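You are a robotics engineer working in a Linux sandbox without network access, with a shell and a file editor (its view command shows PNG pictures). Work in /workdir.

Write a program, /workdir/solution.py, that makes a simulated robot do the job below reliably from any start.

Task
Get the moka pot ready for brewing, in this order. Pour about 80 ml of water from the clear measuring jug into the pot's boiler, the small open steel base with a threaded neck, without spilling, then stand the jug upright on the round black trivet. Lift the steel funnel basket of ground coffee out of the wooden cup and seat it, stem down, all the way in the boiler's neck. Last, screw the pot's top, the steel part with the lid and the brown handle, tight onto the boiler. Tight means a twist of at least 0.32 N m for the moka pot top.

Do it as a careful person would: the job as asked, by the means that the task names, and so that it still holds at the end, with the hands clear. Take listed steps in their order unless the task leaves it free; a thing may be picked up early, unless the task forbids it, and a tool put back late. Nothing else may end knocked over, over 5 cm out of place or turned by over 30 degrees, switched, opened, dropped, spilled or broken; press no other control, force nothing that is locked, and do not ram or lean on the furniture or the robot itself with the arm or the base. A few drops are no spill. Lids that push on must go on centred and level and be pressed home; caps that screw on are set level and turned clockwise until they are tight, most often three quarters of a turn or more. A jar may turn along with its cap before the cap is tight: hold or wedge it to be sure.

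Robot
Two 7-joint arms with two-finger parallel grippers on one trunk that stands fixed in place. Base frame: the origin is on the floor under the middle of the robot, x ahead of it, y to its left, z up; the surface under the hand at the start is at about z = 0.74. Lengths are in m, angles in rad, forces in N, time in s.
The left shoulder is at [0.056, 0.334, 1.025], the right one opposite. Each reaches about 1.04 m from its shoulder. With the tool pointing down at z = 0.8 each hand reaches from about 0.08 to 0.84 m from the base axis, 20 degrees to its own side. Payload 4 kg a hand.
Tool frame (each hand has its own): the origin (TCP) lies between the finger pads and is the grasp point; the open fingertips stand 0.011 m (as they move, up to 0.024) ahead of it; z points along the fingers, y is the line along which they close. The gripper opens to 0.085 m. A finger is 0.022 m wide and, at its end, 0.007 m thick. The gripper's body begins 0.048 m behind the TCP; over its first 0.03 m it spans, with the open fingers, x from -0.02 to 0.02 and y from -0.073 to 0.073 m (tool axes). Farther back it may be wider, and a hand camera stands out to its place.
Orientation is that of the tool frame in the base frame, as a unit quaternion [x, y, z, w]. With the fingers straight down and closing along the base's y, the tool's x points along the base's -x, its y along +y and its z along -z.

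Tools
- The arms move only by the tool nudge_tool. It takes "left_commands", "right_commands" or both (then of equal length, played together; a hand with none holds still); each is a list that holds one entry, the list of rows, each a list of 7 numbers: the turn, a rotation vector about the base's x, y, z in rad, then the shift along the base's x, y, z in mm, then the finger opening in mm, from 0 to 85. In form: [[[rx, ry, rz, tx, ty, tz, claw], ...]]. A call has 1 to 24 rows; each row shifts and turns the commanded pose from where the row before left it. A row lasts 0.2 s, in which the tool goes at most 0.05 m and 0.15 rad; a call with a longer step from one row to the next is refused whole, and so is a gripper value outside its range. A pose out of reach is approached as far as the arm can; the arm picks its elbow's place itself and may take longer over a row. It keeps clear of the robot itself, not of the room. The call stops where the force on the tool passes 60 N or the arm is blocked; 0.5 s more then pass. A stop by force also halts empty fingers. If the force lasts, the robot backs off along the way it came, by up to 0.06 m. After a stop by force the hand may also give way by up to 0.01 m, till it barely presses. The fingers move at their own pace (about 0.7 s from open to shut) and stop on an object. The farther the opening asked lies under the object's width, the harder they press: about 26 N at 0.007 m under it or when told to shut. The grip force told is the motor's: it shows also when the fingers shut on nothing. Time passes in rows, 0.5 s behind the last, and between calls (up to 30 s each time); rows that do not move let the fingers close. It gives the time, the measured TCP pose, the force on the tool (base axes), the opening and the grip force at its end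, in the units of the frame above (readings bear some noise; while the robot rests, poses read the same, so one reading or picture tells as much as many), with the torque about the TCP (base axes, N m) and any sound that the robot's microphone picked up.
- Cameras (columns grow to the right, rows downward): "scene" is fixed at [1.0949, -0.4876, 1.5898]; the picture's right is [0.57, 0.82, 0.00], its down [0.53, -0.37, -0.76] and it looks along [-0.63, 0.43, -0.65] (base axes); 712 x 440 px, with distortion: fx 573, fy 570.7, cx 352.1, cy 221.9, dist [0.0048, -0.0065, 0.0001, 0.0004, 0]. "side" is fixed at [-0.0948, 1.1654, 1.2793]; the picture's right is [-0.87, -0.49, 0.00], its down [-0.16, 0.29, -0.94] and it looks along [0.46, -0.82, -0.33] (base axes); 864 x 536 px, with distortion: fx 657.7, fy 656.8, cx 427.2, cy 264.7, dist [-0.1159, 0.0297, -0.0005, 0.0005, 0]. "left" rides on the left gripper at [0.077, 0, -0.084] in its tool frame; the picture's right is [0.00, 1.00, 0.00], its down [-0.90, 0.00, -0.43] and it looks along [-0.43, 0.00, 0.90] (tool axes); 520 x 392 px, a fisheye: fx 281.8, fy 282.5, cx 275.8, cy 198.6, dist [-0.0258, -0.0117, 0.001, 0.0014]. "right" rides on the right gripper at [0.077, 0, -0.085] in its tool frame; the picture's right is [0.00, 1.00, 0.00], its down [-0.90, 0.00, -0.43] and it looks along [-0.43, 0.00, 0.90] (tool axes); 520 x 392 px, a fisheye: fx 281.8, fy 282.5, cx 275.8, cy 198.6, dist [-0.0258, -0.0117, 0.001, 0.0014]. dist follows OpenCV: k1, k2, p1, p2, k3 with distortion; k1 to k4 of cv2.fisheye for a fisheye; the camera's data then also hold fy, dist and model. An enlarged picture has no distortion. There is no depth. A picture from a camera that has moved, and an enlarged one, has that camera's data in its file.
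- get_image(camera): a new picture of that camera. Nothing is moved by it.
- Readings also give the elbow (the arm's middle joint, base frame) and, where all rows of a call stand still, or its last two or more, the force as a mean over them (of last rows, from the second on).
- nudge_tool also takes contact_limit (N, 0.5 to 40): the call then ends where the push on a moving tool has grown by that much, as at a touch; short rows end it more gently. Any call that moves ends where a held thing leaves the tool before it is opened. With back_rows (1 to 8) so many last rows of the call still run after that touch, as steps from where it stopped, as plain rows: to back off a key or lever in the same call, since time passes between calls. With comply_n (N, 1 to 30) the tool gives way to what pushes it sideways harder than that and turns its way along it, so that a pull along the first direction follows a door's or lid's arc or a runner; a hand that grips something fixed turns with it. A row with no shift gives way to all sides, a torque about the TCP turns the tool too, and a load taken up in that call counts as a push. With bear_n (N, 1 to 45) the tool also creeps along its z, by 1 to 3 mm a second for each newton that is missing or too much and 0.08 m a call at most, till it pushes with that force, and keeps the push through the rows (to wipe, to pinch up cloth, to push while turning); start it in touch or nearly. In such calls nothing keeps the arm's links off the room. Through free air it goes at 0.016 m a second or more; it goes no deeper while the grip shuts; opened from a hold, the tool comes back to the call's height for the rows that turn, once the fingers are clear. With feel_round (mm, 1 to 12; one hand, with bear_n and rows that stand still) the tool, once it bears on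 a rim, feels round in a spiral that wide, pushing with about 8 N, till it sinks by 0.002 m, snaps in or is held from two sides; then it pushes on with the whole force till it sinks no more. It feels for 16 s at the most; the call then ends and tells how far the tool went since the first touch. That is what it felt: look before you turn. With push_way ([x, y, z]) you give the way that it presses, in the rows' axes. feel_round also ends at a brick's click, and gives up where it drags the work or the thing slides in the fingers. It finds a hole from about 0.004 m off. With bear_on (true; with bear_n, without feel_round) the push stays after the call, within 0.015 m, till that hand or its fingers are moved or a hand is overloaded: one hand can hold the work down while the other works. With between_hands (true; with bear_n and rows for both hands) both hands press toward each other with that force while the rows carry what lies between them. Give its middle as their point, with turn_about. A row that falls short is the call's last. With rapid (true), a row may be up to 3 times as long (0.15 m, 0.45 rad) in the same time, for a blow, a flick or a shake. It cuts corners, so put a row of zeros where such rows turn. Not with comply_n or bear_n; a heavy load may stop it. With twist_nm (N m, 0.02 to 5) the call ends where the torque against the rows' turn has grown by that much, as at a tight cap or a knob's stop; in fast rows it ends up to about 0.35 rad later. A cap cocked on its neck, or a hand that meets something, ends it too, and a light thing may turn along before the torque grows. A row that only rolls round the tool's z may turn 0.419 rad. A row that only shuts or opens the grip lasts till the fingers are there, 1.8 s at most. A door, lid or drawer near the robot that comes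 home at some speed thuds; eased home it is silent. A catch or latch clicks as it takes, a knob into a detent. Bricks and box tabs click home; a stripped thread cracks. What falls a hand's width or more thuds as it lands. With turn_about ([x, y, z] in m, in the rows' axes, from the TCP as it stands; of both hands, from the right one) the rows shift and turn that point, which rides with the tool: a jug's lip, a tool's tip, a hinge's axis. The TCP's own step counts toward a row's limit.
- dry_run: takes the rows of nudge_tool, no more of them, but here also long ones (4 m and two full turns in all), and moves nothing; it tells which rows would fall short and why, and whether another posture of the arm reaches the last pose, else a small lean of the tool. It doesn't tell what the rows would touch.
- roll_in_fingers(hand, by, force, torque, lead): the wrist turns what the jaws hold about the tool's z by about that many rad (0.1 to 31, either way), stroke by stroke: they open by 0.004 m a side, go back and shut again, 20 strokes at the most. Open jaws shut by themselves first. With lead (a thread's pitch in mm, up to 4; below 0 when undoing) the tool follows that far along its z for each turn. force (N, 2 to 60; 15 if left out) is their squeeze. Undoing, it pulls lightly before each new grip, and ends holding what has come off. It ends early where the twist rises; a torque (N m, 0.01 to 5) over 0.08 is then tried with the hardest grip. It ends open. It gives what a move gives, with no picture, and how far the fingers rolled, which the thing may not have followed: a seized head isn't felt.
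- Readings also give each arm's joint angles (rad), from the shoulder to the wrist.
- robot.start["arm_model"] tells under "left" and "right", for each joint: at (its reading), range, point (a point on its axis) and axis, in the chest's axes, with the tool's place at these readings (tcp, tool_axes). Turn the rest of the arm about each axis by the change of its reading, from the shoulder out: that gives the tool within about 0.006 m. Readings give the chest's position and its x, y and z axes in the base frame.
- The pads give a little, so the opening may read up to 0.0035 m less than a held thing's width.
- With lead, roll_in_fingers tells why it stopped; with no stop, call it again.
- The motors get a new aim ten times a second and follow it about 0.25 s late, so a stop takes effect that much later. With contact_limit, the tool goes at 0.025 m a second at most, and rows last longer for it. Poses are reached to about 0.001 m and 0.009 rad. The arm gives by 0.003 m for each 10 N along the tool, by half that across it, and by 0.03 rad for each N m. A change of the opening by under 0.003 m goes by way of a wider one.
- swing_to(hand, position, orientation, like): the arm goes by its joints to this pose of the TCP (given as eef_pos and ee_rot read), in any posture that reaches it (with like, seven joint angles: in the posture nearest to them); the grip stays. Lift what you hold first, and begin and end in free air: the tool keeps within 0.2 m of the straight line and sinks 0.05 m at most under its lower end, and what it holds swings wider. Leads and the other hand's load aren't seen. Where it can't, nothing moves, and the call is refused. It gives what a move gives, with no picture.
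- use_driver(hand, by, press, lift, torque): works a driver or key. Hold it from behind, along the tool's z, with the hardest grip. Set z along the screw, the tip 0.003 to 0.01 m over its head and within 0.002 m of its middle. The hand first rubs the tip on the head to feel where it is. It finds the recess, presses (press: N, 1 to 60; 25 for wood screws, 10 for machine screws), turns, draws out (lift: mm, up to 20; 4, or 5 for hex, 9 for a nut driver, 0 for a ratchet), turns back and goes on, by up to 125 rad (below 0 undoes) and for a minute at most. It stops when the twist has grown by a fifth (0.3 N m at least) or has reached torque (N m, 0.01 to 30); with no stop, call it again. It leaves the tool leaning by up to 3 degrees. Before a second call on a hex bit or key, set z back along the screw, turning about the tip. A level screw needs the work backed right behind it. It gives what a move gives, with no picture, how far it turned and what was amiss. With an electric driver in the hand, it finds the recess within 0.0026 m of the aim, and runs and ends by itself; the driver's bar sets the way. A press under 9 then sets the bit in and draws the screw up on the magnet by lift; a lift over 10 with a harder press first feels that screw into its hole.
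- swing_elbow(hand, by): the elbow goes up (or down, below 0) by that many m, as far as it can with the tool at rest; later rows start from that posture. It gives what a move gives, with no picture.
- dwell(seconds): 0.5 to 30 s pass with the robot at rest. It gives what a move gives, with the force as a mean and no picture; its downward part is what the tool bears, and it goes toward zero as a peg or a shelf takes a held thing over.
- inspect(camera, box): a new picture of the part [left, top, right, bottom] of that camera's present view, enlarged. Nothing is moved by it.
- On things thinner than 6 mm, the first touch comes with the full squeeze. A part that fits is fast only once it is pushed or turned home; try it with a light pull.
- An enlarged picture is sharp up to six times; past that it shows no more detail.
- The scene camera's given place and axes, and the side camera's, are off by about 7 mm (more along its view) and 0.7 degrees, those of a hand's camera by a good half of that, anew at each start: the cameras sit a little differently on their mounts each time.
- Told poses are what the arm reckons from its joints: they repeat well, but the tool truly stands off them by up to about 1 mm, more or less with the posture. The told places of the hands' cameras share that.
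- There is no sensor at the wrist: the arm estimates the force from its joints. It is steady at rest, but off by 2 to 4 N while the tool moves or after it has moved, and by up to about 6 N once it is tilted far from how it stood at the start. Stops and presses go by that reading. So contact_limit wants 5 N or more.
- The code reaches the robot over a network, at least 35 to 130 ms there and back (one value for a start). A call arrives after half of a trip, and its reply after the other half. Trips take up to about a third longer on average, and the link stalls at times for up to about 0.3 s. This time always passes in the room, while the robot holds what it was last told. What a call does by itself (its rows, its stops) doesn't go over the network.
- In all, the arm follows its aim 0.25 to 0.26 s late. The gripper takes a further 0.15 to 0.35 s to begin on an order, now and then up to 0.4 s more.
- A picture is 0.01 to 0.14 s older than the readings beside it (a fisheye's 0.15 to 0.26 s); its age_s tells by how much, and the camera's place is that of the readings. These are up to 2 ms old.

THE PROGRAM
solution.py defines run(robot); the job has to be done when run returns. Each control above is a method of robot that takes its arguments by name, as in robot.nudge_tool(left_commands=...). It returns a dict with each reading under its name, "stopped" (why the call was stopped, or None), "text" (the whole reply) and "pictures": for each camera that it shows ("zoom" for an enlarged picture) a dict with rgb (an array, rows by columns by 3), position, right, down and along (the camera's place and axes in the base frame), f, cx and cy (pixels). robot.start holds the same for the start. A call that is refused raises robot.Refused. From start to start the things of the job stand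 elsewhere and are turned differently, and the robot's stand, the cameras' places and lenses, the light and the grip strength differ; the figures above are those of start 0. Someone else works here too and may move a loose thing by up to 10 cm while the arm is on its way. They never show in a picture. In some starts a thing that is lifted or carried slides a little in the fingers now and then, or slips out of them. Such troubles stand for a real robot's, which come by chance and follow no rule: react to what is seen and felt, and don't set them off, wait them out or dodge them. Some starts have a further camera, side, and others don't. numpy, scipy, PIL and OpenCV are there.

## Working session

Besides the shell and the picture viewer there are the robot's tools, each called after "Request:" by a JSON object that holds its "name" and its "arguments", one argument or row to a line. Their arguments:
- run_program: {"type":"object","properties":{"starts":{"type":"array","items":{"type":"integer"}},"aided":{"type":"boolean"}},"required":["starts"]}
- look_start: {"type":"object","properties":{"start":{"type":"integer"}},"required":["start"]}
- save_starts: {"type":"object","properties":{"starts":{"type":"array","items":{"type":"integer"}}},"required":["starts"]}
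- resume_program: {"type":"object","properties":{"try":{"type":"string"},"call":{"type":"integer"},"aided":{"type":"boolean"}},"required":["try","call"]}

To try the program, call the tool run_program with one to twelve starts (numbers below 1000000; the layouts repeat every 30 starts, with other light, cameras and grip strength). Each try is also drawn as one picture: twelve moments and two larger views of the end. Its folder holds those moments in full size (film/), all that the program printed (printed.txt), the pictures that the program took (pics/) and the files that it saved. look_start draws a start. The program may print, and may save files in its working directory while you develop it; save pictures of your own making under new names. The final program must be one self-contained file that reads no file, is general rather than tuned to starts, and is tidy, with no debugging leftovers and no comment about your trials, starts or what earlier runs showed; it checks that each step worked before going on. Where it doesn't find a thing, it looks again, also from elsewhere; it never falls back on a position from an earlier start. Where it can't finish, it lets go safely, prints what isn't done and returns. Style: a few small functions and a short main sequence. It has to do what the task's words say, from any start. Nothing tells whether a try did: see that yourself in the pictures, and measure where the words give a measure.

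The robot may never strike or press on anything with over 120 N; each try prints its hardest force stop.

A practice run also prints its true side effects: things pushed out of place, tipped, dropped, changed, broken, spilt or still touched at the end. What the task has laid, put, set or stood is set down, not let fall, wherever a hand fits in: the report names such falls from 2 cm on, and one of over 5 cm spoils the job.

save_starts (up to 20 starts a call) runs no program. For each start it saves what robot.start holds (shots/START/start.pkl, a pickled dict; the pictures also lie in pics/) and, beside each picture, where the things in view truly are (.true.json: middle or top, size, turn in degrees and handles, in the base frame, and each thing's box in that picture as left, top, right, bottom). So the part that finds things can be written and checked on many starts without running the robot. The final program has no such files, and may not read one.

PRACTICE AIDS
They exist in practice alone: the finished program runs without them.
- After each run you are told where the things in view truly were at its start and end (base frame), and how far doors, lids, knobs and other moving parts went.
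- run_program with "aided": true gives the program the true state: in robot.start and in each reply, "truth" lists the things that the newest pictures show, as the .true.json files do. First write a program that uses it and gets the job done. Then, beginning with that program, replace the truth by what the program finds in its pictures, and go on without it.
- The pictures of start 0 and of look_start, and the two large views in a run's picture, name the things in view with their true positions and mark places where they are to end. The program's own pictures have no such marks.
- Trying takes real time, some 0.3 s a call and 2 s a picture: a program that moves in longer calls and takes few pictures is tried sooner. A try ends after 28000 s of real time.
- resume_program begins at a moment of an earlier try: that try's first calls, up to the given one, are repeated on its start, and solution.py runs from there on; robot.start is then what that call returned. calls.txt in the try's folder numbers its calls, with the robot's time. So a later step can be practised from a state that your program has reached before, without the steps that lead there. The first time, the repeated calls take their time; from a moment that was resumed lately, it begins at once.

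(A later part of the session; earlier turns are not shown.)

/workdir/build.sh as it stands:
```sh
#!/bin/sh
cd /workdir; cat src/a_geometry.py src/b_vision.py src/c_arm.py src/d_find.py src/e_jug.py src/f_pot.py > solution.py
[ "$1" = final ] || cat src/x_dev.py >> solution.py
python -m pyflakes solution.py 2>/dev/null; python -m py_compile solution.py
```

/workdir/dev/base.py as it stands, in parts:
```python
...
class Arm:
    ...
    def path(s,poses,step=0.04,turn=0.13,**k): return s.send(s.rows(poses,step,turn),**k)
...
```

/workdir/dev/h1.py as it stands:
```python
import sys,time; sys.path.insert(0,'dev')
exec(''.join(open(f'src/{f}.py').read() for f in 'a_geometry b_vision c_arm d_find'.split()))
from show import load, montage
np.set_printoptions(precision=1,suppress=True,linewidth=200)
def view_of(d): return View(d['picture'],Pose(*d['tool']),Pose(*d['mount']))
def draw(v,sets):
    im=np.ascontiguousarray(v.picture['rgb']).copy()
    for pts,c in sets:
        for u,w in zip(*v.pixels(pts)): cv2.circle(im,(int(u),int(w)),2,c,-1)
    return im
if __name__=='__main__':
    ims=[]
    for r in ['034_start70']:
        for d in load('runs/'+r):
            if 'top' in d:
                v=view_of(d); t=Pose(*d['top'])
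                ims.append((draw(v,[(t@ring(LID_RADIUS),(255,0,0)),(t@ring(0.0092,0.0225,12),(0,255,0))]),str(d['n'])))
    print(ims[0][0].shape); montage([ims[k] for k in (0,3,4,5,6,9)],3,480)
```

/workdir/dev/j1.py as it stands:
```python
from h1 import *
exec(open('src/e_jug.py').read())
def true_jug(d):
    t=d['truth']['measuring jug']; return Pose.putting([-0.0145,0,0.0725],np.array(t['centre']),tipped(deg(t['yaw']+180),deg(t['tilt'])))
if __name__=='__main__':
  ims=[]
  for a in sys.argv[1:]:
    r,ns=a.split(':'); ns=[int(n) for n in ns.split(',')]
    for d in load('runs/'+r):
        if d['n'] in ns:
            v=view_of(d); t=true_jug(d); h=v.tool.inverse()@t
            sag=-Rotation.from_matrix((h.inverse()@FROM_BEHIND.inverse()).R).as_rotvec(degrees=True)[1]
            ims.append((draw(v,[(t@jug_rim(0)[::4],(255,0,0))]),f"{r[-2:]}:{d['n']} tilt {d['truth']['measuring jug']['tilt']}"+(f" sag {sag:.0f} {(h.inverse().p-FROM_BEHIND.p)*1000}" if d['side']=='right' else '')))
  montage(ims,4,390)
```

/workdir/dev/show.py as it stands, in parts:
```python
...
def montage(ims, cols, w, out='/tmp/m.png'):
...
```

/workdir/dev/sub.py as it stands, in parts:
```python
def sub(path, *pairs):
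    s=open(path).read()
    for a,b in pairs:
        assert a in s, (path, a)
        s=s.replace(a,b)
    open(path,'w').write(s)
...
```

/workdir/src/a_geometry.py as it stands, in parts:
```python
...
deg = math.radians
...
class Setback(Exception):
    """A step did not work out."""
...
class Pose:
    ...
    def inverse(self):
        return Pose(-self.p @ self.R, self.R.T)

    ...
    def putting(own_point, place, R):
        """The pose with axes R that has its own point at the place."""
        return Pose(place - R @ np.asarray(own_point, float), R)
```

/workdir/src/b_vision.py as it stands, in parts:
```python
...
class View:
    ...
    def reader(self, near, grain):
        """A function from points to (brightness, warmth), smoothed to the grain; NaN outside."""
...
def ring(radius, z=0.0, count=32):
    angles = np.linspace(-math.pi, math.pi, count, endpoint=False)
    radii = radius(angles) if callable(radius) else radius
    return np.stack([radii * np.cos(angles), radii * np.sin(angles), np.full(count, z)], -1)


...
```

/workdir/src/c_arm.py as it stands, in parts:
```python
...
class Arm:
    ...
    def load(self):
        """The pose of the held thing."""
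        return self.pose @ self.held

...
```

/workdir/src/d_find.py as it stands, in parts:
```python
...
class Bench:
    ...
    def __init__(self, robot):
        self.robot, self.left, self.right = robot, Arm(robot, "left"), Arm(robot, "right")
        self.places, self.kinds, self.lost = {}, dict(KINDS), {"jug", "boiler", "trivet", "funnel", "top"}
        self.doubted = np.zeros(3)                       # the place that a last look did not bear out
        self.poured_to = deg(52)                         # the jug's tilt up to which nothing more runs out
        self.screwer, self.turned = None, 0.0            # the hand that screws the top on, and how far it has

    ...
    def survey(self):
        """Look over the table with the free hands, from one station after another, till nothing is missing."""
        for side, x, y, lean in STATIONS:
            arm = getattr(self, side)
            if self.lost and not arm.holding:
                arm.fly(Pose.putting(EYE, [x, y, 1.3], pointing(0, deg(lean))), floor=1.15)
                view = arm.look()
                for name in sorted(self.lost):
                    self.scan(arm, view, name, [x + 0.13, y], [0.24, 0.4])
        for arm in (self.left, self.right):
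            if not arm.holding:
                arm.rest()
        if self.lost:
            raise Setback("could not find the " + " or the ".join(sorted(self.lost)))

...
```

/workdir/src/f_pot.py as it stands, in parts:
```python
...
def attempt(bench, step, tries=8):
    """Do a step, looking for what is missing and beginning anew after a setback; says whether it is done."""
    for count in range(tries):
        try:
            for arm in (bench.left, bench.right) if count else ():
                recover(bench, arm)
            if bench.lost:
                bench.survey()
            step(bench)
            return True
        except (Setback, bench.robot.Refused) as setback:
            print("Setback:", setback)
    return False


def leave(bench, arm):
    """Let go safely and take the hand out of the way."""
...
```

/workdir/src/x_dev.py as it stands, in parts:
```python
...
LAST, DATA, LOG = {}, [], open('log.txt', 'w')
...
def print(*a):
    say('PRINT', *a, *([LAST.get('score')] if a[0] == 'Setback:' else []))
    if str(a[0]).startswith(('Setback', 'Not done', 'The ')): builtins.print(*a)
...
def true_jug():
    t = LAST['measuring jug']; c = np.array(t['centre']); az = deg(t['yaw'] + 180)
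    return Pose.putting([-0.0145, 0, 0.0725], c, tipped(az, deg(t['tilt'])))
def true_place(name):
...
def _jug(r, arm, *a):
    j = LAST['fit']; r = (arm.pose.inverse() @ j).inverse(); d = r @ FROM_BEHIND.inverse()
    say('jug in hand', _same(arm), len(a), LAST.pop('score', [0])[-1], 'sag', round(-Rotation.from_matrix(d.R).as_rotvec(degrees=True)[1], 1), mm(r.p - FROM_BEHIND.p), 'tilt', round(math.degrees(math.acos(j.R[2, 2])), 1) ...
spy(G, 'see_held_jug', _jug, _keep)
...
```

View /tmp/m.png

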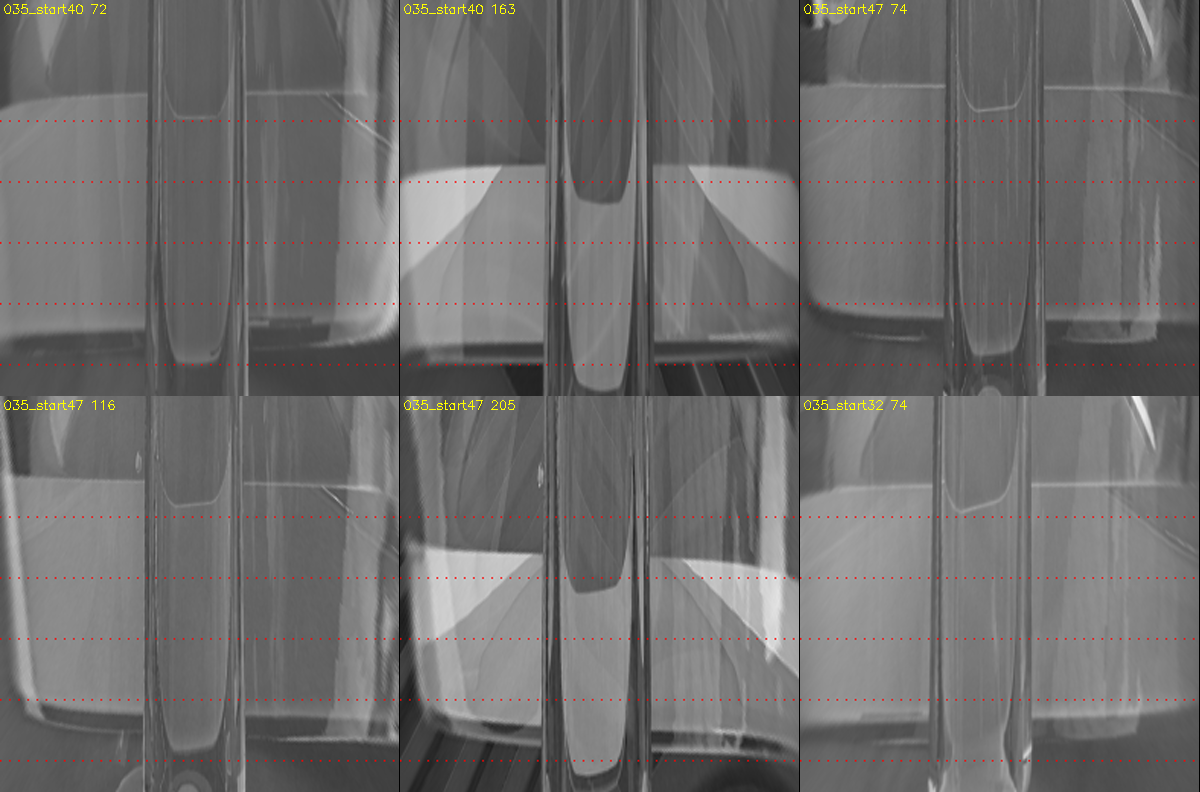

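```bash
cd /workdir && python - <<'EOF'
import sys; sys.path.insert(0,'/workdir/dev')
from j1 import *
ims=[]
for r in ['035_start40','035_start47','035_start32']:
    for d in load('runs/'+r):
        if 'jug' in d:
            v=view_of(d); t=true_jug(d); rd=v.reader(t.p,0.0004)
            ang=np.radians(np.r_[np.arange(25,160,2),-np.arange(25,160,2)])
            best=(-1,)
            zs=np.arange(0.028,0.05,0.00025)
            for rad in np.arange(0.043,0.053,0.00025):
              for dy in np.arange(-0.003,0.0031,0.0005):
                def P(rr): return t@np.stack([np.broadcast_to(rr*np.cos(ang),(len(zs),len(ang))),np.broadcast_to(rr*np.sin(ang)+dy,(len(zs),len(ang))),zs[:,None]+0*ang],-1)
                a,b=rd(P(rad-0.0006)),rd(P(rad+0.0006))
                s=np.nanmean(np.minimum(np.abs(a[0]-b[0])+2*np.abs(a[1]-b[1]),0.15),1)
                if s.max()>best[0]: best=(s.max(),rad,zs[s.argmax()],dy)
            print(r,d['n'],np.array(best)*1000)
            ims.append((draw(v,[(t@(ring(best[1],best[2],40)+[0,best[3],0]),(255,0,0))]),r+' '+str(d['n'])))
montage([ims[k] for k in (0,1,2,4)],2,520)
EOF
```

```text
035_start40 72 [140.   50.8  43.    0.5]
035_start40 163 [125.3  50.5  30.5   0.5]
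035_start47 74 [136.6  50.5  44.3   0. ]
035_start47 116 [136.5  50.5  43.8  -1. ]
035_start47 205 [136.3  50.   30.8  -1. ]
035_start32 74 [136.8  50.   43.5   0.5]
035_start32 112 [136.8  50.   43.8   1. ]
035_start32 197 [128.9  50.2  41.8   1. ]
035_start32 233 [134.9  50.5  42.    0.5]
```

View /tmp/m.png

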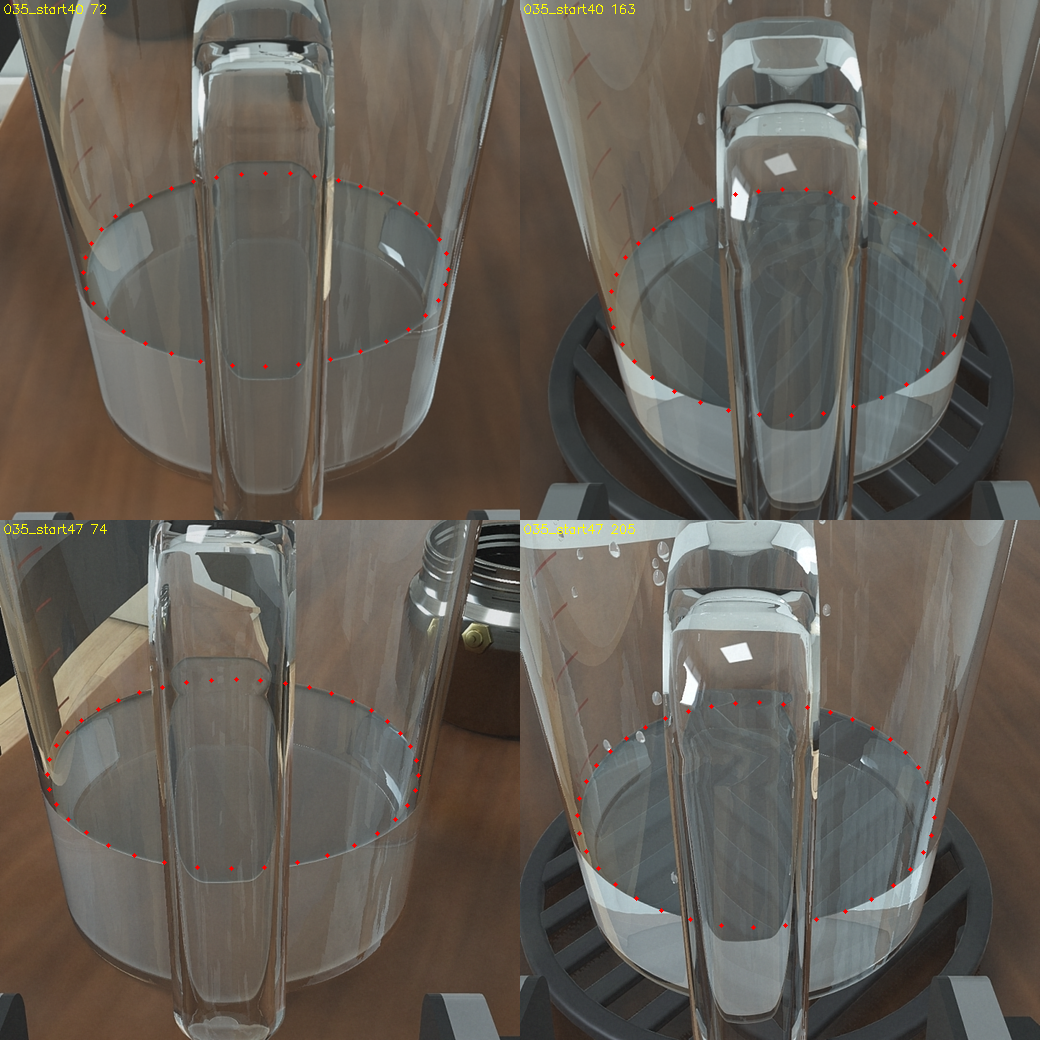

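```bash
cd /workdir && python - <<'EOF'
import sys; sys.path.insert(0,'/workdir/dev')
from j1 import *
np.set_printoptions(precision=2)
ims=[]
zs=np.arange(-0.006,0.056,0.0001)
for r in ['035_start40','035_start47','035_start32']:
    for d in load('runs/'+r):
        if 'jug' in d:
            v=view_of(d); t=true_jug(d)
            ang=np.radians(np.arange(115,246,0.5))
            rad=0.0503+0.0067*(zs-0.037)/0.145
            pts=np.stack([rad[:,None]*np.cos(ang),rad[:,None]*np.sin(ang),zs[:,None]+0*ang],-1)
            b=v.reader(t.p,0.0003)(t@pts)[0]
            out=[]
            for a0 in (-35,-27,-19,19,27,35):
                s=np.abs(ang-math.pi-deg(a0))<deg(3)
                p=np.nanmean(b[:,s],1); g=np.convolve(p,[1]*6+[0]+[-1]*6,'same'); g[-8:]=0; g[:8]=0
                hi=np.where(zs>0.02,g,0); lo=np.where(zs<0.012,g,0)
                out.append((zs[np.nanargmin(hi)]*1000,zs[np.nanargmax(lo)]*1000))
            out=np.array(out); h=np.median(out[:,0]-out[:,1])
            print(r,d['n'],t.p[2].round(4),'top',out[:,0],'bottom',out[:,1],'h %.1f'%h,'V %.0f'%(math.pi*h*(48.8+0.023*h)**2/1000))
            im=np.clip(np.exp(np.nan_to_num(b[::-1]))*1.5,0,255).astype(np.uint8); im=np.dstack([cv2.resize(im,(620,620))]*3)
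            ims.append((im,r+' '+str(d['n'])))
montage([ims[k] for k in (0,1,2,4)],4,380)
EOF
```

```text
035_start40 72 0.7395 top [42.4 42.7 43.  43.4 43.3 43.2] bottom [2.8 3.2 3.5 4.1 5.5 5.2] h 39.4 V 306
035_start40 163 0.7545 top [29.9 30.3 30.5 30.5 30.3 29.8] bottom [ 0.2 -2.9 -2.7 -2.6 -2.8  0.4] h 33.1 V 255
035_start47 74 0.7395 top [44.3 44.4 44.5 44.3 44.2 44. ] bottom [5.2 5.5 5.5 5.3 5.1 1. ] h 39.1 V 303
035_start47 116 0.7395 top [44.3 44.4 44.5 44.3 44.1 43.9] bottom [5.4 5.5 5.5 5.3 5.  0.7] h 39.0 V 303
035_start47 205 0.7545 top [31.4 31.6 31.7 31.2 30.9 30.4] bottom [ 2.8  2.9  2.9 -1.3 -1.6 -2. ] h 30.6 V 236
035_start32 74 0.7395 top [43.5 43.8 44.8 44.3 44.3 44.2] bottom [3.8 4.2 7.7 5.1 5.1 5. ] h 39.2 V 304
035_start32 112 0.7395 top [43.7 44.1 45.1 44.7 44.7 44.7] bottom [3.9 4.4 7.6 5.5 5.6 5.5] h 39.2 V 304
035_start32 197 0.7395 top [41.9 42.2 42.3 39.7 42.6 42.5] bottom [3.4 3.7 3.9 7.3 4.6 0.5] h 38.5 V 298
035_start32 233 0.7395 top [42.  42.4 42.6 43.1 43.1 43. ] bottom [4.  4.4 4.6 5.2 5.4 1.6] h 38.0 V 295
```

View /tmp/m.png

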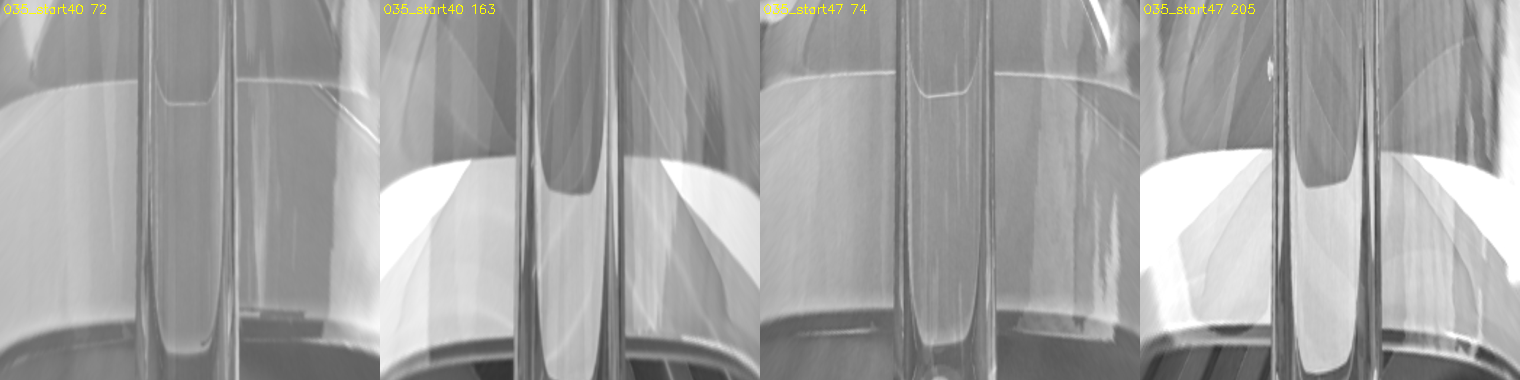

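```bash
cd /workdir && python - <<'EOF'
import sys; sys.path.insert(0,'dev')
from sub import *
sub('src/d_find.py',
('''        self.doubted = np.zeros(3) ''','''        self.vain_searches = 0
        self.doubted = np.zeros(3) '''),
('''        if self.lost:
            raise Setback("could not find''','''        self.vain_searches = self.vain_searches + 1 if self.lost else 0
        if self.lost:
            raise Setback("could not find'''))
sub('src/f_pot.py',
('''            print("Setback:", setback)
    return False
''','''            print("Setback:", setback)
        if bench.vain_searches > 2:
            break
    return False
'''))
sub('src/x_dev.py',('''    j = LAST['fit']; r = (arm.pose.inverse() @ j)''','''    j = LAST['fit']; r = (arm.pose.inverse() @ j)'''),
("LAST.pop('score', [0])[-1], 'sag'","LAST.pop('score', [0])[-1 - len(a):], 'sag'"),
("Pose.putting([-0.0145, 0, 0.0725]","Pose.putting([-0.015, 0, 0.0722]"))
EOF
./build.sh
```

```text
(no output)
```

Request:
{"name": "run_program", "arguments": {
  "starts": [32,301,302,303,304,305,306,307,308,309,310,311],
  "aided": true
}}

```text
start 32: the program ran to its end; ended at 486 s after 284 calls; force stops 0; side effects: none; picture: runs/036_start32/film.png
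truly, at the start (base frame, m): measuring jug middle [0.444, -0.148, 0.812], turned -172.0 degrees; moka boiler middle [0.535, 0.122, 0.771], turned -100.0 degrees; trivet top [0.393, 0.114, 0.754], turned -93.0 degrees; coffee funnel basket middle [0.842, 0.104, 0.8], turned -33.0 degrees; moka boiler neck top [0.536, 0.125, 0.746], turned 26.0 degrees; moka pot lid middle [0.63, -0.15, 0.836], turned to -0.0 degrees (shut 0.0, open 112.0); moka pot top middle [0.63, -0.131, 0.787], turned -90.0 degrees; trivet middle [0.393, 0.114, 0.747], turned -93.0 degrees
truly, at the end (base frame, m): measuring jug middle [0.382, 0.099, 0.827], turned -90.0 degrees; moka boiler middle [0.535, 0.122, 0.771], turned -100.0 degrees; trivet top [0.393, 0.114, 0.754], turned -93.0 degrees; coffee funnel basket middle [0.842, 0.106, 0.792], turned -40.0 degrees; moka boiler neck top [0.536, 0.125, 0.746], turned 27.0 degrees
truly, parts that move: moka pot lid turns from 0 (shut) to 112 (open) degrees: -0 at the start, -0 to -0 on the way, -0 at the end; frother switch slides from 0 (shut) to 8 (open) mm: 0 at the start, 0 to 0 on the way, 0 at the end; frother whisk turns from 0 (shut) to 360 (open) degrees: -0 at the start, -0 to -0 on the way, -0 at the end; mill crank turns from 0 (shut) to 360 (open) degrees: -0 at the start, -0 to -0 on the way, -0 at the end
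The boiler holds about 82 ml of water.
Setback: the jug has slid far in the fingers
Setback: the right hand does not get where it should (stopped in row 8 (right hand): the held thing left the tool; the commanded pose is now the measured one)
Setback: could not find the funnel
Setback: could not find the funnel
Setback: could not find the funnel
Not done: putting the funnel into the boiler, seating the funnel, screwing the top on

start 301: the program ran to its end; ended at 382 s after 184 calls; force stops 0; side effects: water jug tipped; spilled 297 ml or g; water jug is still touched; something was spilt; picture: runs/036_start301/film.png
truly, at the start (base frame, m): measuring jug middle [0.395, -0.369, 0.812], turned -100.0 degrees; moka boiler middle [0.35, -0.203, 0.771], turned 118.0 degrees; trivet top [0.346, 0.363, 0.754], turned -147.0 degrees; coffee funnel basket middle [0.792, 0.054, 0.8], turned -33.0 degrees; moka boiler neck top [0.352, -0.206, 0.746], turned -116.0 degrees; steel measuring spoon middle [0.587, -0.383, 0.743], turned 75.0 degrees; moka pot lid middle [0.58, -0.2, 0.836], turned to -0.0 degrees (shut 0.0, open 112.0); teaspoon middle [0.645, -0.49, 0.747], turned -80.0 degrees; frother switch middle [0.575, -0.61, 0.769], slid to 0.0 (shut 0.0, open 0.008); battery milk frother middle [0.575, -0.599, 0.753], turned -90.0 degrees; espresso cup middle [0.73, -0.47, 0.768], turned -120.0 degrees; moka pot top middle [0.58, -0.181, 0.787], turned -90.0 degrees; tall tumbler middle [0.76, -0.36, 0.798], turned -90.0 degrees; steel milk jug middle [0.76, -0.6, 0.795], turned -130.0 degrees; frother whisk middle [0.575, -0.73, 0.753], turned to -0.0 degrees (shut 0.0, open 360.0); trivet middle [0.346, 0.363, 0.747], turned -147.0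 degrees
truly, at the end (base frame, m): measuring jug middle [0.198, -0.378, 0.754], turned 178.0 degrees; moka boiler middle [0.35, -0.203, 0.771], turned 118.0 degrees; trivet top [0.346, 0.363, 0.754], turned -147.0 degrees; coffee funnel basket middle [0.792, 0.054, 0.8], turned -33.0 degrees; moka boiler neck top [0.352, -0.206, 0.746], turned -116.0 degrees
truly, parts that move: moka pot lid turns from 0 (shut) to 112 (open) degrees: -0 at the start, -0 to -0 on the way, -0 at the end; frother switch slides from 0 (shut) to 8 (open) mm: 0 at the start, 0 to 0 on the way, 0 at the end; frother whisk turns from 0 (shut) to 360 (open) degrees: -0 at the start, -0 to -0 on the way, -0 at the end
Setback: the jug has slid far in the fingers
Setback: lost sight of the jug
Setback: could not find the jug
Setback: could not find the jug
Setback: could not find the jug
Not done: pouring the water, standing the jug on the trivet, putting the funnel into the boiler, seating the funnel, screwing the top on

start 302: the program ran to its end; ended at 444 s after 274 calls; force stops 0; side effects: none; picture: runs/036_start302/film.png
truly, at the start (base frame, m): measuring jug middle [0.444, -0.148, 0.812], turned -172.0 degrees; moka boiler middle [0.535, 0.122, 0.771], turned -100.0 degrees; trivet top [0.393, 0.114, 0.754], turned -93.0 degrees; coffee funnel basket middle [0.842, 0.104, 0.8], turned -33.0 degrees; moka boiler neck top [0.536, 0.125, 0.746], turned 26.0 degrees; trivet middle [0.393, 0.114, 0.747], turned -93.0 degrees; moka pot lid middle [0.63, -0.15, 0.836], turned to -0.0 degrees (shut 0.0, open 112.0); jar lid middle [0.831, 0.208, 0.863], turned 8.0 degrees; moka pot top middle [0.63, -0.131, 0.787], turned -90.0 degrees
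truly, at the end (base frame, m): measuring jug middle [0.38, 0.093, 0.827], turned -90.0 degrees; moka boiler middle [0.542, 0.144, 0.771], turned 165.0 degrees; trivet top [0.393, 0.114, 0.754], turned -93.0 degrees; coffee funnel basket middle [0.545, 0.143, 0.775], turned -107.0 degrees; moka boiler neck top [0.545, 0.144, 0.746], turned -68.0 degrees
truly, parts that move: moka pot lid turns from 0 (shut) to 112 (open) degrees: -0 at the start, -0 to -0 on the way, -0 at the end; frother whisk turns from 0 (shut) to 360 (open) degrees: -0 at the start, -0 to -0 on the way, -0 at the end; mill crank turns from 0 (shut) to 360 (open) degrees: -0 at the start, -0 to -0 on the way, -0 at the end
Setback: the jug is not in the fingers
The boiler holds about 81 ml of water.
The moka pot is ready.

start 303: the program ran to its end; ended at 409 s after 275 calls; force stops 0; side effects: water jug tipped; water jug is still touched; picture: runs/036_start303/film.png
truly, at the start (base frame, m): measuring jug middle [0.355, -0.287, 0.812], turned -89.0 degrees; moka boiler middle [0.393, 0.151, 0.771], turned -171.0 degrees; trivet top [0.296, 0.363, 0.754], turned -95.0 degrees; coffee funnel basket middle [0.742, 0.154, 0.8], turned -33.0 degrees; moka boiler neck top [0.396, 0.152, 0.746], turned -45.0 degrees; moka pot lid middle [0.53, -0.1, 0.836], turned to -0.0 degrees (shut 0.0, open 112.0); moka pot top middle [0.53, -0.081, 0.787], turned -90.0 degrees; steel measuring spoon middle [0.537, -0.282, 0.743], turned 75.0 degrees; trivet middle [0.296, 0.363, 0.747], turned -95.0 degrees; tall tumbler middle [0.71, -0.26, 0.798], turned -90.0 degrees; jar lid middle [0.731, 0.258, 0.863], turned 8.0 degrees
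truly, at the end (base frame, m): measuring jug middle [0.396, -0.083, 0.872], turned -91.0 degrees; moka boiler middle [0.393, 0.151, 0.771], turned -171.0 degrees; trivet top [0.296, 0.363, 0.754], turned -95.0 degrees; coffee funnel basket middle [0.742, 0.154, 0.8], turned -33.0 degrees; moka boiler neck top [0.396, 0.152, 0.746], turned -45.0 degrees; moka pot lid middle [0.53, -0.1, 0.836], turned to -0.0 degrees (shut 0.0, open 112.0); moka pot top middle [0.53, -0.081, 0.787], turned -90.0 degrees; steel measuring spoon middle [0.537, -0.282, 0.743], turned 75.0 degrees; tall tumbler middle [0.71, -0.26, 0.798], turned -90.0 degrees; teaspoon middle [0.595, -0.39, 0.747], turned -80.0 degrees; espresso cup middle [0.68, -0.37, 0.768], turned -120.0 degrees
truly, parts that move: moka pot lid turns from 0 (shut) to 112 (open) degrees: -0 at the start, -0 to -0 on the way, -0 at the end; frother switch slides from 0 (shut) to 8 (open) mm: 0 at the start, 0 to 0 on the way, 0 at the end; frother whisk turns from 0 (shut) to 360 (open) degrees: -0 at the start, -0 to -0 on the way, -0 at the end
The boiler holds about 85 ml of water.
Setback: the jug has slid far in the fingers
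Setback: the jug has slid far in the fingers
Setback: the right hand does not get where it should (stopped in row 7 (right hand): the held thing left the tool; the commanded pose is now the measured one)
Setback: 0.5902333782999104 is not a number from -0.4 to 0.4
Setback: the right hand does not get where it should (out of reach)
Setback: the right hand does not get where it should (the way is out of reach)
Setback: the right hand does not get where it should (the way is out of reach)
Setback: the right hand does not get where it should (the way is out of reach)
Setback: the right hand does not get where it should (the way is out of reach)
Setback: the right hand does not get where it should (the way is out of reach)
Setback: the right hand does not get where it should (the way is out of reach)
Not done: standing the jug on the trivet, putting the funnel into the boiler, seating the funnel, screwing the top on

start 304: the program ran to its end; ended at 398 s after 260 calls; force stops 0; side effects: none; picture: runs/036_start304/film.png
truly, at the start (base frame, m): measuring jug middle [0.378, -0.146, 0.812], turned 171.0 degrees; moka boiler middle [0.32, 0.078, 0.771], turned 41.0 degrees; trivet top [0.317, 0.404, 0.754], turned 149.0 degrees; coffee funnel basket middle [0.742, 0.104, 0.8], turned -33.0 degrees; moka boiler neck top [0.318, 0.076, 0.746], turned 168.0 degrees; moka pot lid middle [0.53, -0.15, 0.836], turned to -0.0 degrees (shut 0.0, open 112.0); moka pot top middle [0.53, -0.131, 0.787], turned -90.0 degrees; steel measuring spoon middle [0.537, -0.332, 0.743], turned 75.0 degrees; jar lid middle [0.731, 0.208, 0.863], turned 8.0 degrees; trivet middle [0.317, 0.404, 0.747], turned 149.0 degrees; tall tumbler middle [0.71, -0.31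, 0.798], turned -90.0 degrees; coffee bean jar middle [0.731, 0.208, 0.805], turned 8.0 degrees
truly, at the end (base frame, m): measuring jug middle [0.323, 0.391, 0.827], turned -76.0 degrees; moka boiler middle [0.327, 0.079, 0.771], turned -29.0 degrees; trivet top [0.317, 0.404, 0.754], turned 149.0 degrees; coffee funnel basket middle [0.325, 0.081, 0.775], turned -67.0 degrees; moka boiler neck top [0.324, 0.081, 0.746], turned 97.0 degrees; frother switch middle [0.525, -0.56, 0.769], slid to 0.0 (shut 0.0, open 0.008)
truly, parts that move: moka pot lid turns from 0 (shut) to 112 (open) degrees: -0 at the start, -0 to -0 on the way, -0 at the end; frother switch slides from 0 (shut) to 8 (open) mm: 0 at the start, 0 to 0 on the way, 0 at the end; frother whisk turns from 0 (shut) to 360 (open) degrees: -0 at the start, -0 to -0 on the way, -0 at the end; mill crank turns from 0 (shut) to 360 (open) degrees: -0 at the start, -0 to -0 on the way, -0 at the end
The boiler holds about 84 ml of water.
Setback: the funnel does not go into the boiler's neck
The moka pot is ready.

start 305: the program ran to its end; ended at 403 s after 286 calls; force stops 0; side effects: none; picture: runs/036_start305/film.png
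truly, at the start (base frame, m): measuring jug middle [0.32, -0.549, 0.812], turned 177.0 degrees; moka boiler middle [0.428, 0.003, 0.771], turned -12.0 degrees; trivet top [0.362, 0.47, 0.754], turned -165.0 degrees; coffee funnel basket middle [0.742, 0.054, 0.8], turned -33.0 degrees; moka boiler neck top [0.425, 0.004, 0.746], turned 114.0 degrees; moka pot lid middle [0.53, -0.2, 0.836], turned to -0.0 degrees (shut 0.0, open 112.0); moka pot top middle [0.53, -0.181, 0.787], turned -90.0 degrees; jar lid middle [0.731, 0.158, 0.863], turned 8.0 degrees; steel measuring spoon middle [0.537, -0.382, 0.743], turned 75.0 degrees; coffee bean jar middle [0.731, 0.158, 0.805], turned 8.0 degrees
truly, at the end (base frame, m): measuring jug middle [0.359, 0.459, 0.827], turned -96.0 degrees; moka boiler middle [0.441, 0.001, 0.771], turned -79.0 degrees; trivet top [0.362, 0.47, 0.754], turned -165.0 degrees; coffee funnel basket middle [0.441, 0.004, 0.775], turned -71.0 degrees; moka boiler neck top [0.441, 0.004, 0.746], turned 47.0 degrees; frother switch middle [0.525, -0.61, 0.769], slid to 0.0 (shut 0.0, open 0.008); trivet middle [0.362, 0.47, 0.747], turned -165.0 degrees
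truly, parts that move: moka pot lid turns from 0 (shut) to 112 (open) degrees: -0 at the start, -0 to -0 on the way, -0 at the end; frother switch slides from 0 (shut) to 8 (open) mm: 0 at the start, 0 to 0 on the way, 0 at the end; frother whisk turns from 0 (shut) to 360 (open) degrees: -0 at the start, -0 to -0 on the way, -0 at the end; mill crank turns from 0 (shut) to 360 (open) degrees: -0 at the start, -0 to -0 on the way, -0 at the end
The boiler holds about 85 ml of water.
Setback: the funnel does not go all the way in
Setback: the top has slid far in the fingers
The moka pot is ready.

start 306: the program ran to its end; ended at 529 s after 329 calls; force stops 0; side effects: none; picture: runs/036_start306/film.png
truly, at the start (base frame, m): measuring jug middle [0.409, -0.455, 0.812], turned -24.0 degrees; moka boiler middle [0.379, -0.085, 0.771], turned 106.0 degrees; trivet top [0.418, 0.17, 0.754], turned 85.0 degrees; coffee funnel basket middle [0.792, 0.104, 0.8], turned -33.0 degrees; moka boiler neck top [0.38, -0.088, 0.746], turned -127.0 degrees; trivet middle [0.418, 0.17, 0.747], turned 85.0 degrees; moka pot lid middle [0.58, -0.15, 0.836], turned to -0.0 degrees (shut 0.0, open 112.0); moka pot top middle [0.58, -0.131, 0.787], turned -90.0 degrees; steel measuring spoon middle [0.587, -0.333, 0.743], turned 75.0 degrees; jar lid middle [0.781, 0.208, 0.863], turned 8.0 degrees; frother switch middle [0.575, -0.56, 0.769], slid to 0.0 (shut 0.0, open 0.008); teaspoon middle [0.645, -0.44, 0.747], turned -80.0 degrees; battery milk frother middle [0.575, -0.549, 0.753], turned -90.0 degrees
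truly, at the end (base frame, m): measuring jug middle [0.417, 0.159, 0.827], turned -90.0 degrees; moka boiler middle [0.393, -0.081, 0.771], turned 17.0 degrees; trivet top [0.418, 0.17, 0.754], turned 85.0 degrees; coffee funnel basket middle [0.391, -0.082, 0.775], turned -102.0 degrees; moka boiler neck top [0.39, -0.082, 0.746], turned 143.0 degrees
truly, parts that move: moka pot lid turns from 0 (shut) to 112 (open) degrees: -0 at the start, -0 to -0 on the way, -0 at the end; frother switch slides from 0 (shut) to 8 (open) mm: 0 at the start, 0 to 0 on the way, 0 at the end; frother whisk turns from 0 (shut) to 360 (open) degrees: -0 at the start, -0 to -0 on the way, -0 at the end; hot plate dial turns from -170 (shut) to 0 (open) degrees: -170 at the start, -170 to -170 on the way, -170 at the end; mill crank turns from 0 (shut) to 360 (open) degrees: -0 at the start, -0 to -0 on the way, -0 at the end
The boiler holds about 80 ml of water.
Setback: the jug has slid far in the fingers
Setback: the jug's handle is out of reach
Setback: the top has slid far in the fingers
The moka pot is ready.

start 307: the program ran to its end; ended at 355 s after 244 calls; force stops 0; side effects: none; picture: runs/036_start307/film.png
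truly, at the start (base frame, m): measuring jug middle [0.375, -0.312, 0.812], turned -68.0 degrees; moka boiler middle [0.316, -0.03, 0.771], turned 18.0 degrees; trivet top [0.506, 0.445, 0.754], turned 86.0 degrees; coffee funnel basket middle [0.792, 0.054, 0.8], turned -33.0 degrees; moka boiler neck top [0.313, -0.031, 0.746], turned 145.0 degrees; moka pot lid middle [0.58, -0.2, 0.836], turned to -0.0 degrees (shut 0.0, open 112.0); moka pot top middle [0.58, -0.181, 0.787], turned -90.0 degrees; jar lid middle [0.781, 0.158, 0.863], turned 8.0 degrees; trivet middle [0.506, 0.445, 0.747], turned 86.0 degrees; coffee bean jar middle [0.781, 0.158, 0.805], turned 8.0 degrees
truly, at the end (base frame, m): measuring jug middle [0.498, 0.427, 0.827], turned -120.0 degrees; moka boiler middle [0.323, -0.024, 0.771], turned -30.0 degrees; trivet top [0.506, 0.445, 0.754], turned 86.0 degrees; coffee funnel basket middle [0.321, -0.022, 0.775], turned -28.0 degrees; moka boiler neck top [0.32, -0.022, 0.746], turned 97.0 degrees
truly, parts that move: moka pot lid turns from 0 (shut) to 112 (open) degrees: -0 at the start, -0 to -0 on the way, -0 at the end; frother switch slides from 0 (shut) to 8 (open) mm: 0 at the start, 0 to 0 on the way, 0 at the end; frother whisk turns from 0 (shut) to 360 (open) degrees: -0 at the start, -0 to -0 on the way, -0 at the end; mill crank turns from 0 (shut) to 360 (open) degrees: -0 at the start, -0 to -0 on the way, -0 at the end
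The boiler holds about 85 ml of water.
The moka pot is ready.

start 308: the program ran to its end; ended at 549 s after 328 calls; force stops 0; side effects: none; picture: runs/036_start308/film.png
truly, at the start (base frame, m): measuring jug middle [0.366, -0.209, 0.812], turned 141.0 degrees; moka boiler middle [0.307, -0.035, 0.771], turned -111.0 degrees; trivet top [0.352, 0.29, 0.754], turned 34.0 degrees; coffee funnel basket middle [0.742, 0.154, 0.8], turned -33.0 degrees; moka boiler neck top [0.308, -0.032, 0.746], turned 16.0 degrees; moka pot lid middle [0.53, -0.1, 0.836], turned to -0.0 degrees (shut 0.0, open 112.0); trivet middle [0.352, 0.29, 0.747], turned 34.0 degrees; moka pot top middle [0.53, -0.081, 0.787], turned -90.0 degrees; jar lid middle [0.731, 0.258, 0.863], turned 8.0 degrees; steel measuring spoon middle [0.537, -0.282, 0.743], turned 75.0 degrees; coffee bean jar middle [0.731, 0.258, 0.805], turned 8.0 degrees; tall tumbler middle [0.71, -0.26, 0.798], turned -90.0 degrees; wooden grounds cup middle [0.737, 0.151, 0.778], turned -70.0 degrees
truly, at the end (base frame, m): measuring jug middle [0.353, 0.277, 0.827], turned -85.0 degrees; moka boiler middle [0.296, -0.019, 0.771], turned -111.0 degrees; trivet top [0.352, 0.29, 0.754], turned 34.0 degrees; coffee funnel basket middle [0.301, -0.008, 0.797], turned 17.0 degrees; moka boiler neck top [0.297, -0.016, 0.746], turned 15.0 degrees
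truly, parts that move: moka pot lid turns from 0 (shut) to 112 (open) degrees: -0 at the start, -0 to -0 on the way, -0 at the end; frother switch slides from 0 (shut) to 8 (open) mm: 0 at the start, 0 to 0 on the way, 0 at the end; frother whisk turns from 0 (shut) to 360 (open) degrees: -0 at the start, -0 to -0 on the way, -0 at the end; mill crank turns from 0 (shut) to 360 (open) degrees: -0 at the start, -0 to -0 on the way, -0 at the end
The boiler holds about 80 ml of water.
Setback: the trivet seems to have been moved
Setback: the funnel does not go all the way in
Setback: the funnel does not go all the way in
Setback: the funnel does not go all the way in
Setback: the funnel does not go all the way in
Setback: lost sight of the boiler
Setback: could not find the boiler
Setback: could not find the boiler
Setback: could not find the boiler
Not done: screwing the top on

start 309: the program ran to its end; ended at 394 s after 253 calls; force stops 0; side effects: none; picture: runs/036_start309/film.png
truly, at the start (base frame, m): measuring jug middle [0.354, -0.185, 0.812], turned 147.0 degrees; moka boiler middle [0.357, -0.005, 0.771], turned 69.0 degrees; trivet top [0.402, 0.214, 0.754], turned 62.0 degrees; coffee funnel basket middle [0.792, 0.054, 0.8], turned -33.0 degrees; moka boiler neck top [0.356, -0.008, 0.746], turned -164.0 degrees; moka pot lid middle [0.58, -0.2, 0.836], turned to -0.0 degrees (shut 0.0, open 112.0); moka pot top middle [0.58, -0.181, 0.787], turned -90.0 degrees; steel measuring spoon middle [0.587, -0.383, 0.743], turned 75.0 degrees; trivet middle [0.402, 0.214, 0.747], turned 62.0 degrees; tall tumbler middle [0.76, -0.36, 0.798], turned -90.0 degrees; jar lid middle [0.781, 0.158, 0.863], turned 8.0 degrees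; espresso cup middle [0.73, -0.47, 0.768], turned -120.0 degrees
truly, at the end (base frame, m): measuring jug middle [0.412, 0.203, 0.827], turned -50.0 degrees; moka boiler middle [0.369, 0.001, 0.771], turned 0.0 degrees; trivet top [0.402, 0.214, 0.754], turned 62.0 degrees; coffee funnel basket middle [0.366, 0.002, 0.775], turned -71.0 degrees; moka boiler neck top [0.366, 0.001, 0.746], turned 126.0 degrees
truly, parts that move: moka pot lid turns from 0 (shut) to 112 (open) degrees: -0 at the start, -0 to -0 on the way, -0 at the end; frother switch slides from 0 (shut) to 8 (open) mm: 0 at the start, 0 to 0 on the way, 0 at the end; mill crank turns from 0 (shut) to 360 (open) degrees: -0 at the start, -0 to -0 on the way, -0 at the end
The boiler holds about 81 ml of water.
The moka pot is ready.

start 310: the program ran to its end; ended at 382 s after 240 calls; force stops 0; side effects: none; picture: runs/036_start310/film.png
truly, at the start (base frame, m): measuring jug middle [0.355, -0.396, 0.812], turned 47.0 degrees; moka boiler middle [0.269, -0.08, 0.771], turned 167.0 degrees; trivet top [0.486, 0.391, 0.754], turned 107.0 degrees; coffee funnel basket middle [0.742, 0.054, 0.8], turned -33.0 degrees; moka boiler neck top [0.272, -0.081, 0.746], turned -66.0 degrees; moka pot lid middle [0.53, -0.2, 0.836], turned to -0.0 degrees (shut 0.0, open 112.0); moka pot top middle [0.53, -0.181, 0.787], turned -90.0 degrees; steel measuring spoon middle [0.537, -0.382, 0.743], turned 75.0 degrees; jar lid middle [0.731, 0.158, 0.863], turned 8.0 degrees; tall tumbler middle [0.71, -0.36, 0.798], turned -90.0 degrees; coffee bean jar middle [0.731, 0.158, 0.805], turned 8.0 degrees; trivet middle [0.486, 0.391, 0.747], turned 107.0 degrees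; espresso cup middle [0.68, -0.47, 0.768], turned -120.0 degrees; teaspoon middle [0.595, -0.49, 0.747], turned -80.0 degrees
truly, at the end (base frame, m): measuring jug middle [0.486, 0.374, 0.827], turned -95.0 degrees; moka boiler middle [0.279, -0.072, 0.771], turned 99.0 degrees; trivet top [0.486, 0.391, 0.754], turned 107.0 degrees; coffee funnel basket middle [0.28, -0.076, 0.775], turned -60.0 degrees; moka boiler neck top [0.28, -0.075, 0.746], turned -135.0 degrees; frother switch middle [0.525, -0.61, 0.769], slid to 0.0 (shut 0.0, open 0.008)
truly, parts that move: moka pot lid turns from 0 (shut) to 112 (open) degrees: -0 at the start, -0 to -0 on the way, -0 at the end; frother switch slides from 0 (shut) to 8 (open) mm: 0 at the start, 0 to 0 on the way, 0 at the end; frother whisk turns from 0 (shut) to 360 (open) degrees: -0 at the start, -0 to -0 on the way, -0 at the end; mill crank turns from 0 (shut) to 360 (open) degrees: -0 at the start, -0 to -0 on the way, -0 at the end
The boiler holds about 84 ml of water.
The moka pot is ready.

start 311: the program ran to its end; ended at 434 s after 280 calls; force stops 0; side effects: none; picture: runs/036_start311/film.png
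truly, at the start (base frame, m): measuring jug middle [0.373, -0.131, 0.812], turned 150.0 degrees; moka boiler middle [0.317, 0.103, 0.771], turned -133.0 degrees; trivet top [0.421, 0.473, 0.754], turned 8.0 degrees; coffee funnel basket middle [0.792, 0.104, 0.8], turned -33.0 degrees; moka boiler neck top [0.319, 0.105, 0.746], turned -6.0 degrees; moka pot lid middle [0.58, -0.15, 0.836], turned to -0.0 degrees (shut 0.0, open 112.0); moka pot top middle [0.58, -0.131, 0.787], turned -90.0 degrees; trivet middle [0.421, 0.473, 0.747], turned 8.0 degrees; jar lid middle [0.781, 0.208, 0.863], turned 8.0 degrees; steel measuring spoon middle [0.587, -0.332, 0.743], turned 75.0 degrees; coffee bean jar middle [0.781, 0.208, 0.805], turned 8.0 degrees
truly, at the end (base frame, m): measuring jug middle [0.415, 0.46, 0.827], turned -115.0 degrees; moka boiler middle [0.337, 0.111, 0.771], turned 11.0 degrees; trivet top [0.421, 0.473, 0.754], turned 8.0 degrees; coffee funnel basket middle [0.334, 0.111, 0.775], turned 151.0 degrees; moka boiler neck top [0.334, 0.111, 0.746], turned 138.0 degrees
truly, parts that move: moka pot lid turns from 0 (shut) to 112 (open) degrees: -0 at the start, -0 to -0 on the way, -0 at the end; frother switch slides from 0 (shut) to 8 (open) mm: 0 at the start, 0 to 0 on the way, 0 at the end; mill crank turns from 0 (shut) to 360 (open) degrees: -0 at the start, -0 to -0 on the way, -0 at the end
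The boiler holds about 87 ml of water.
The moka pot is ready.
```

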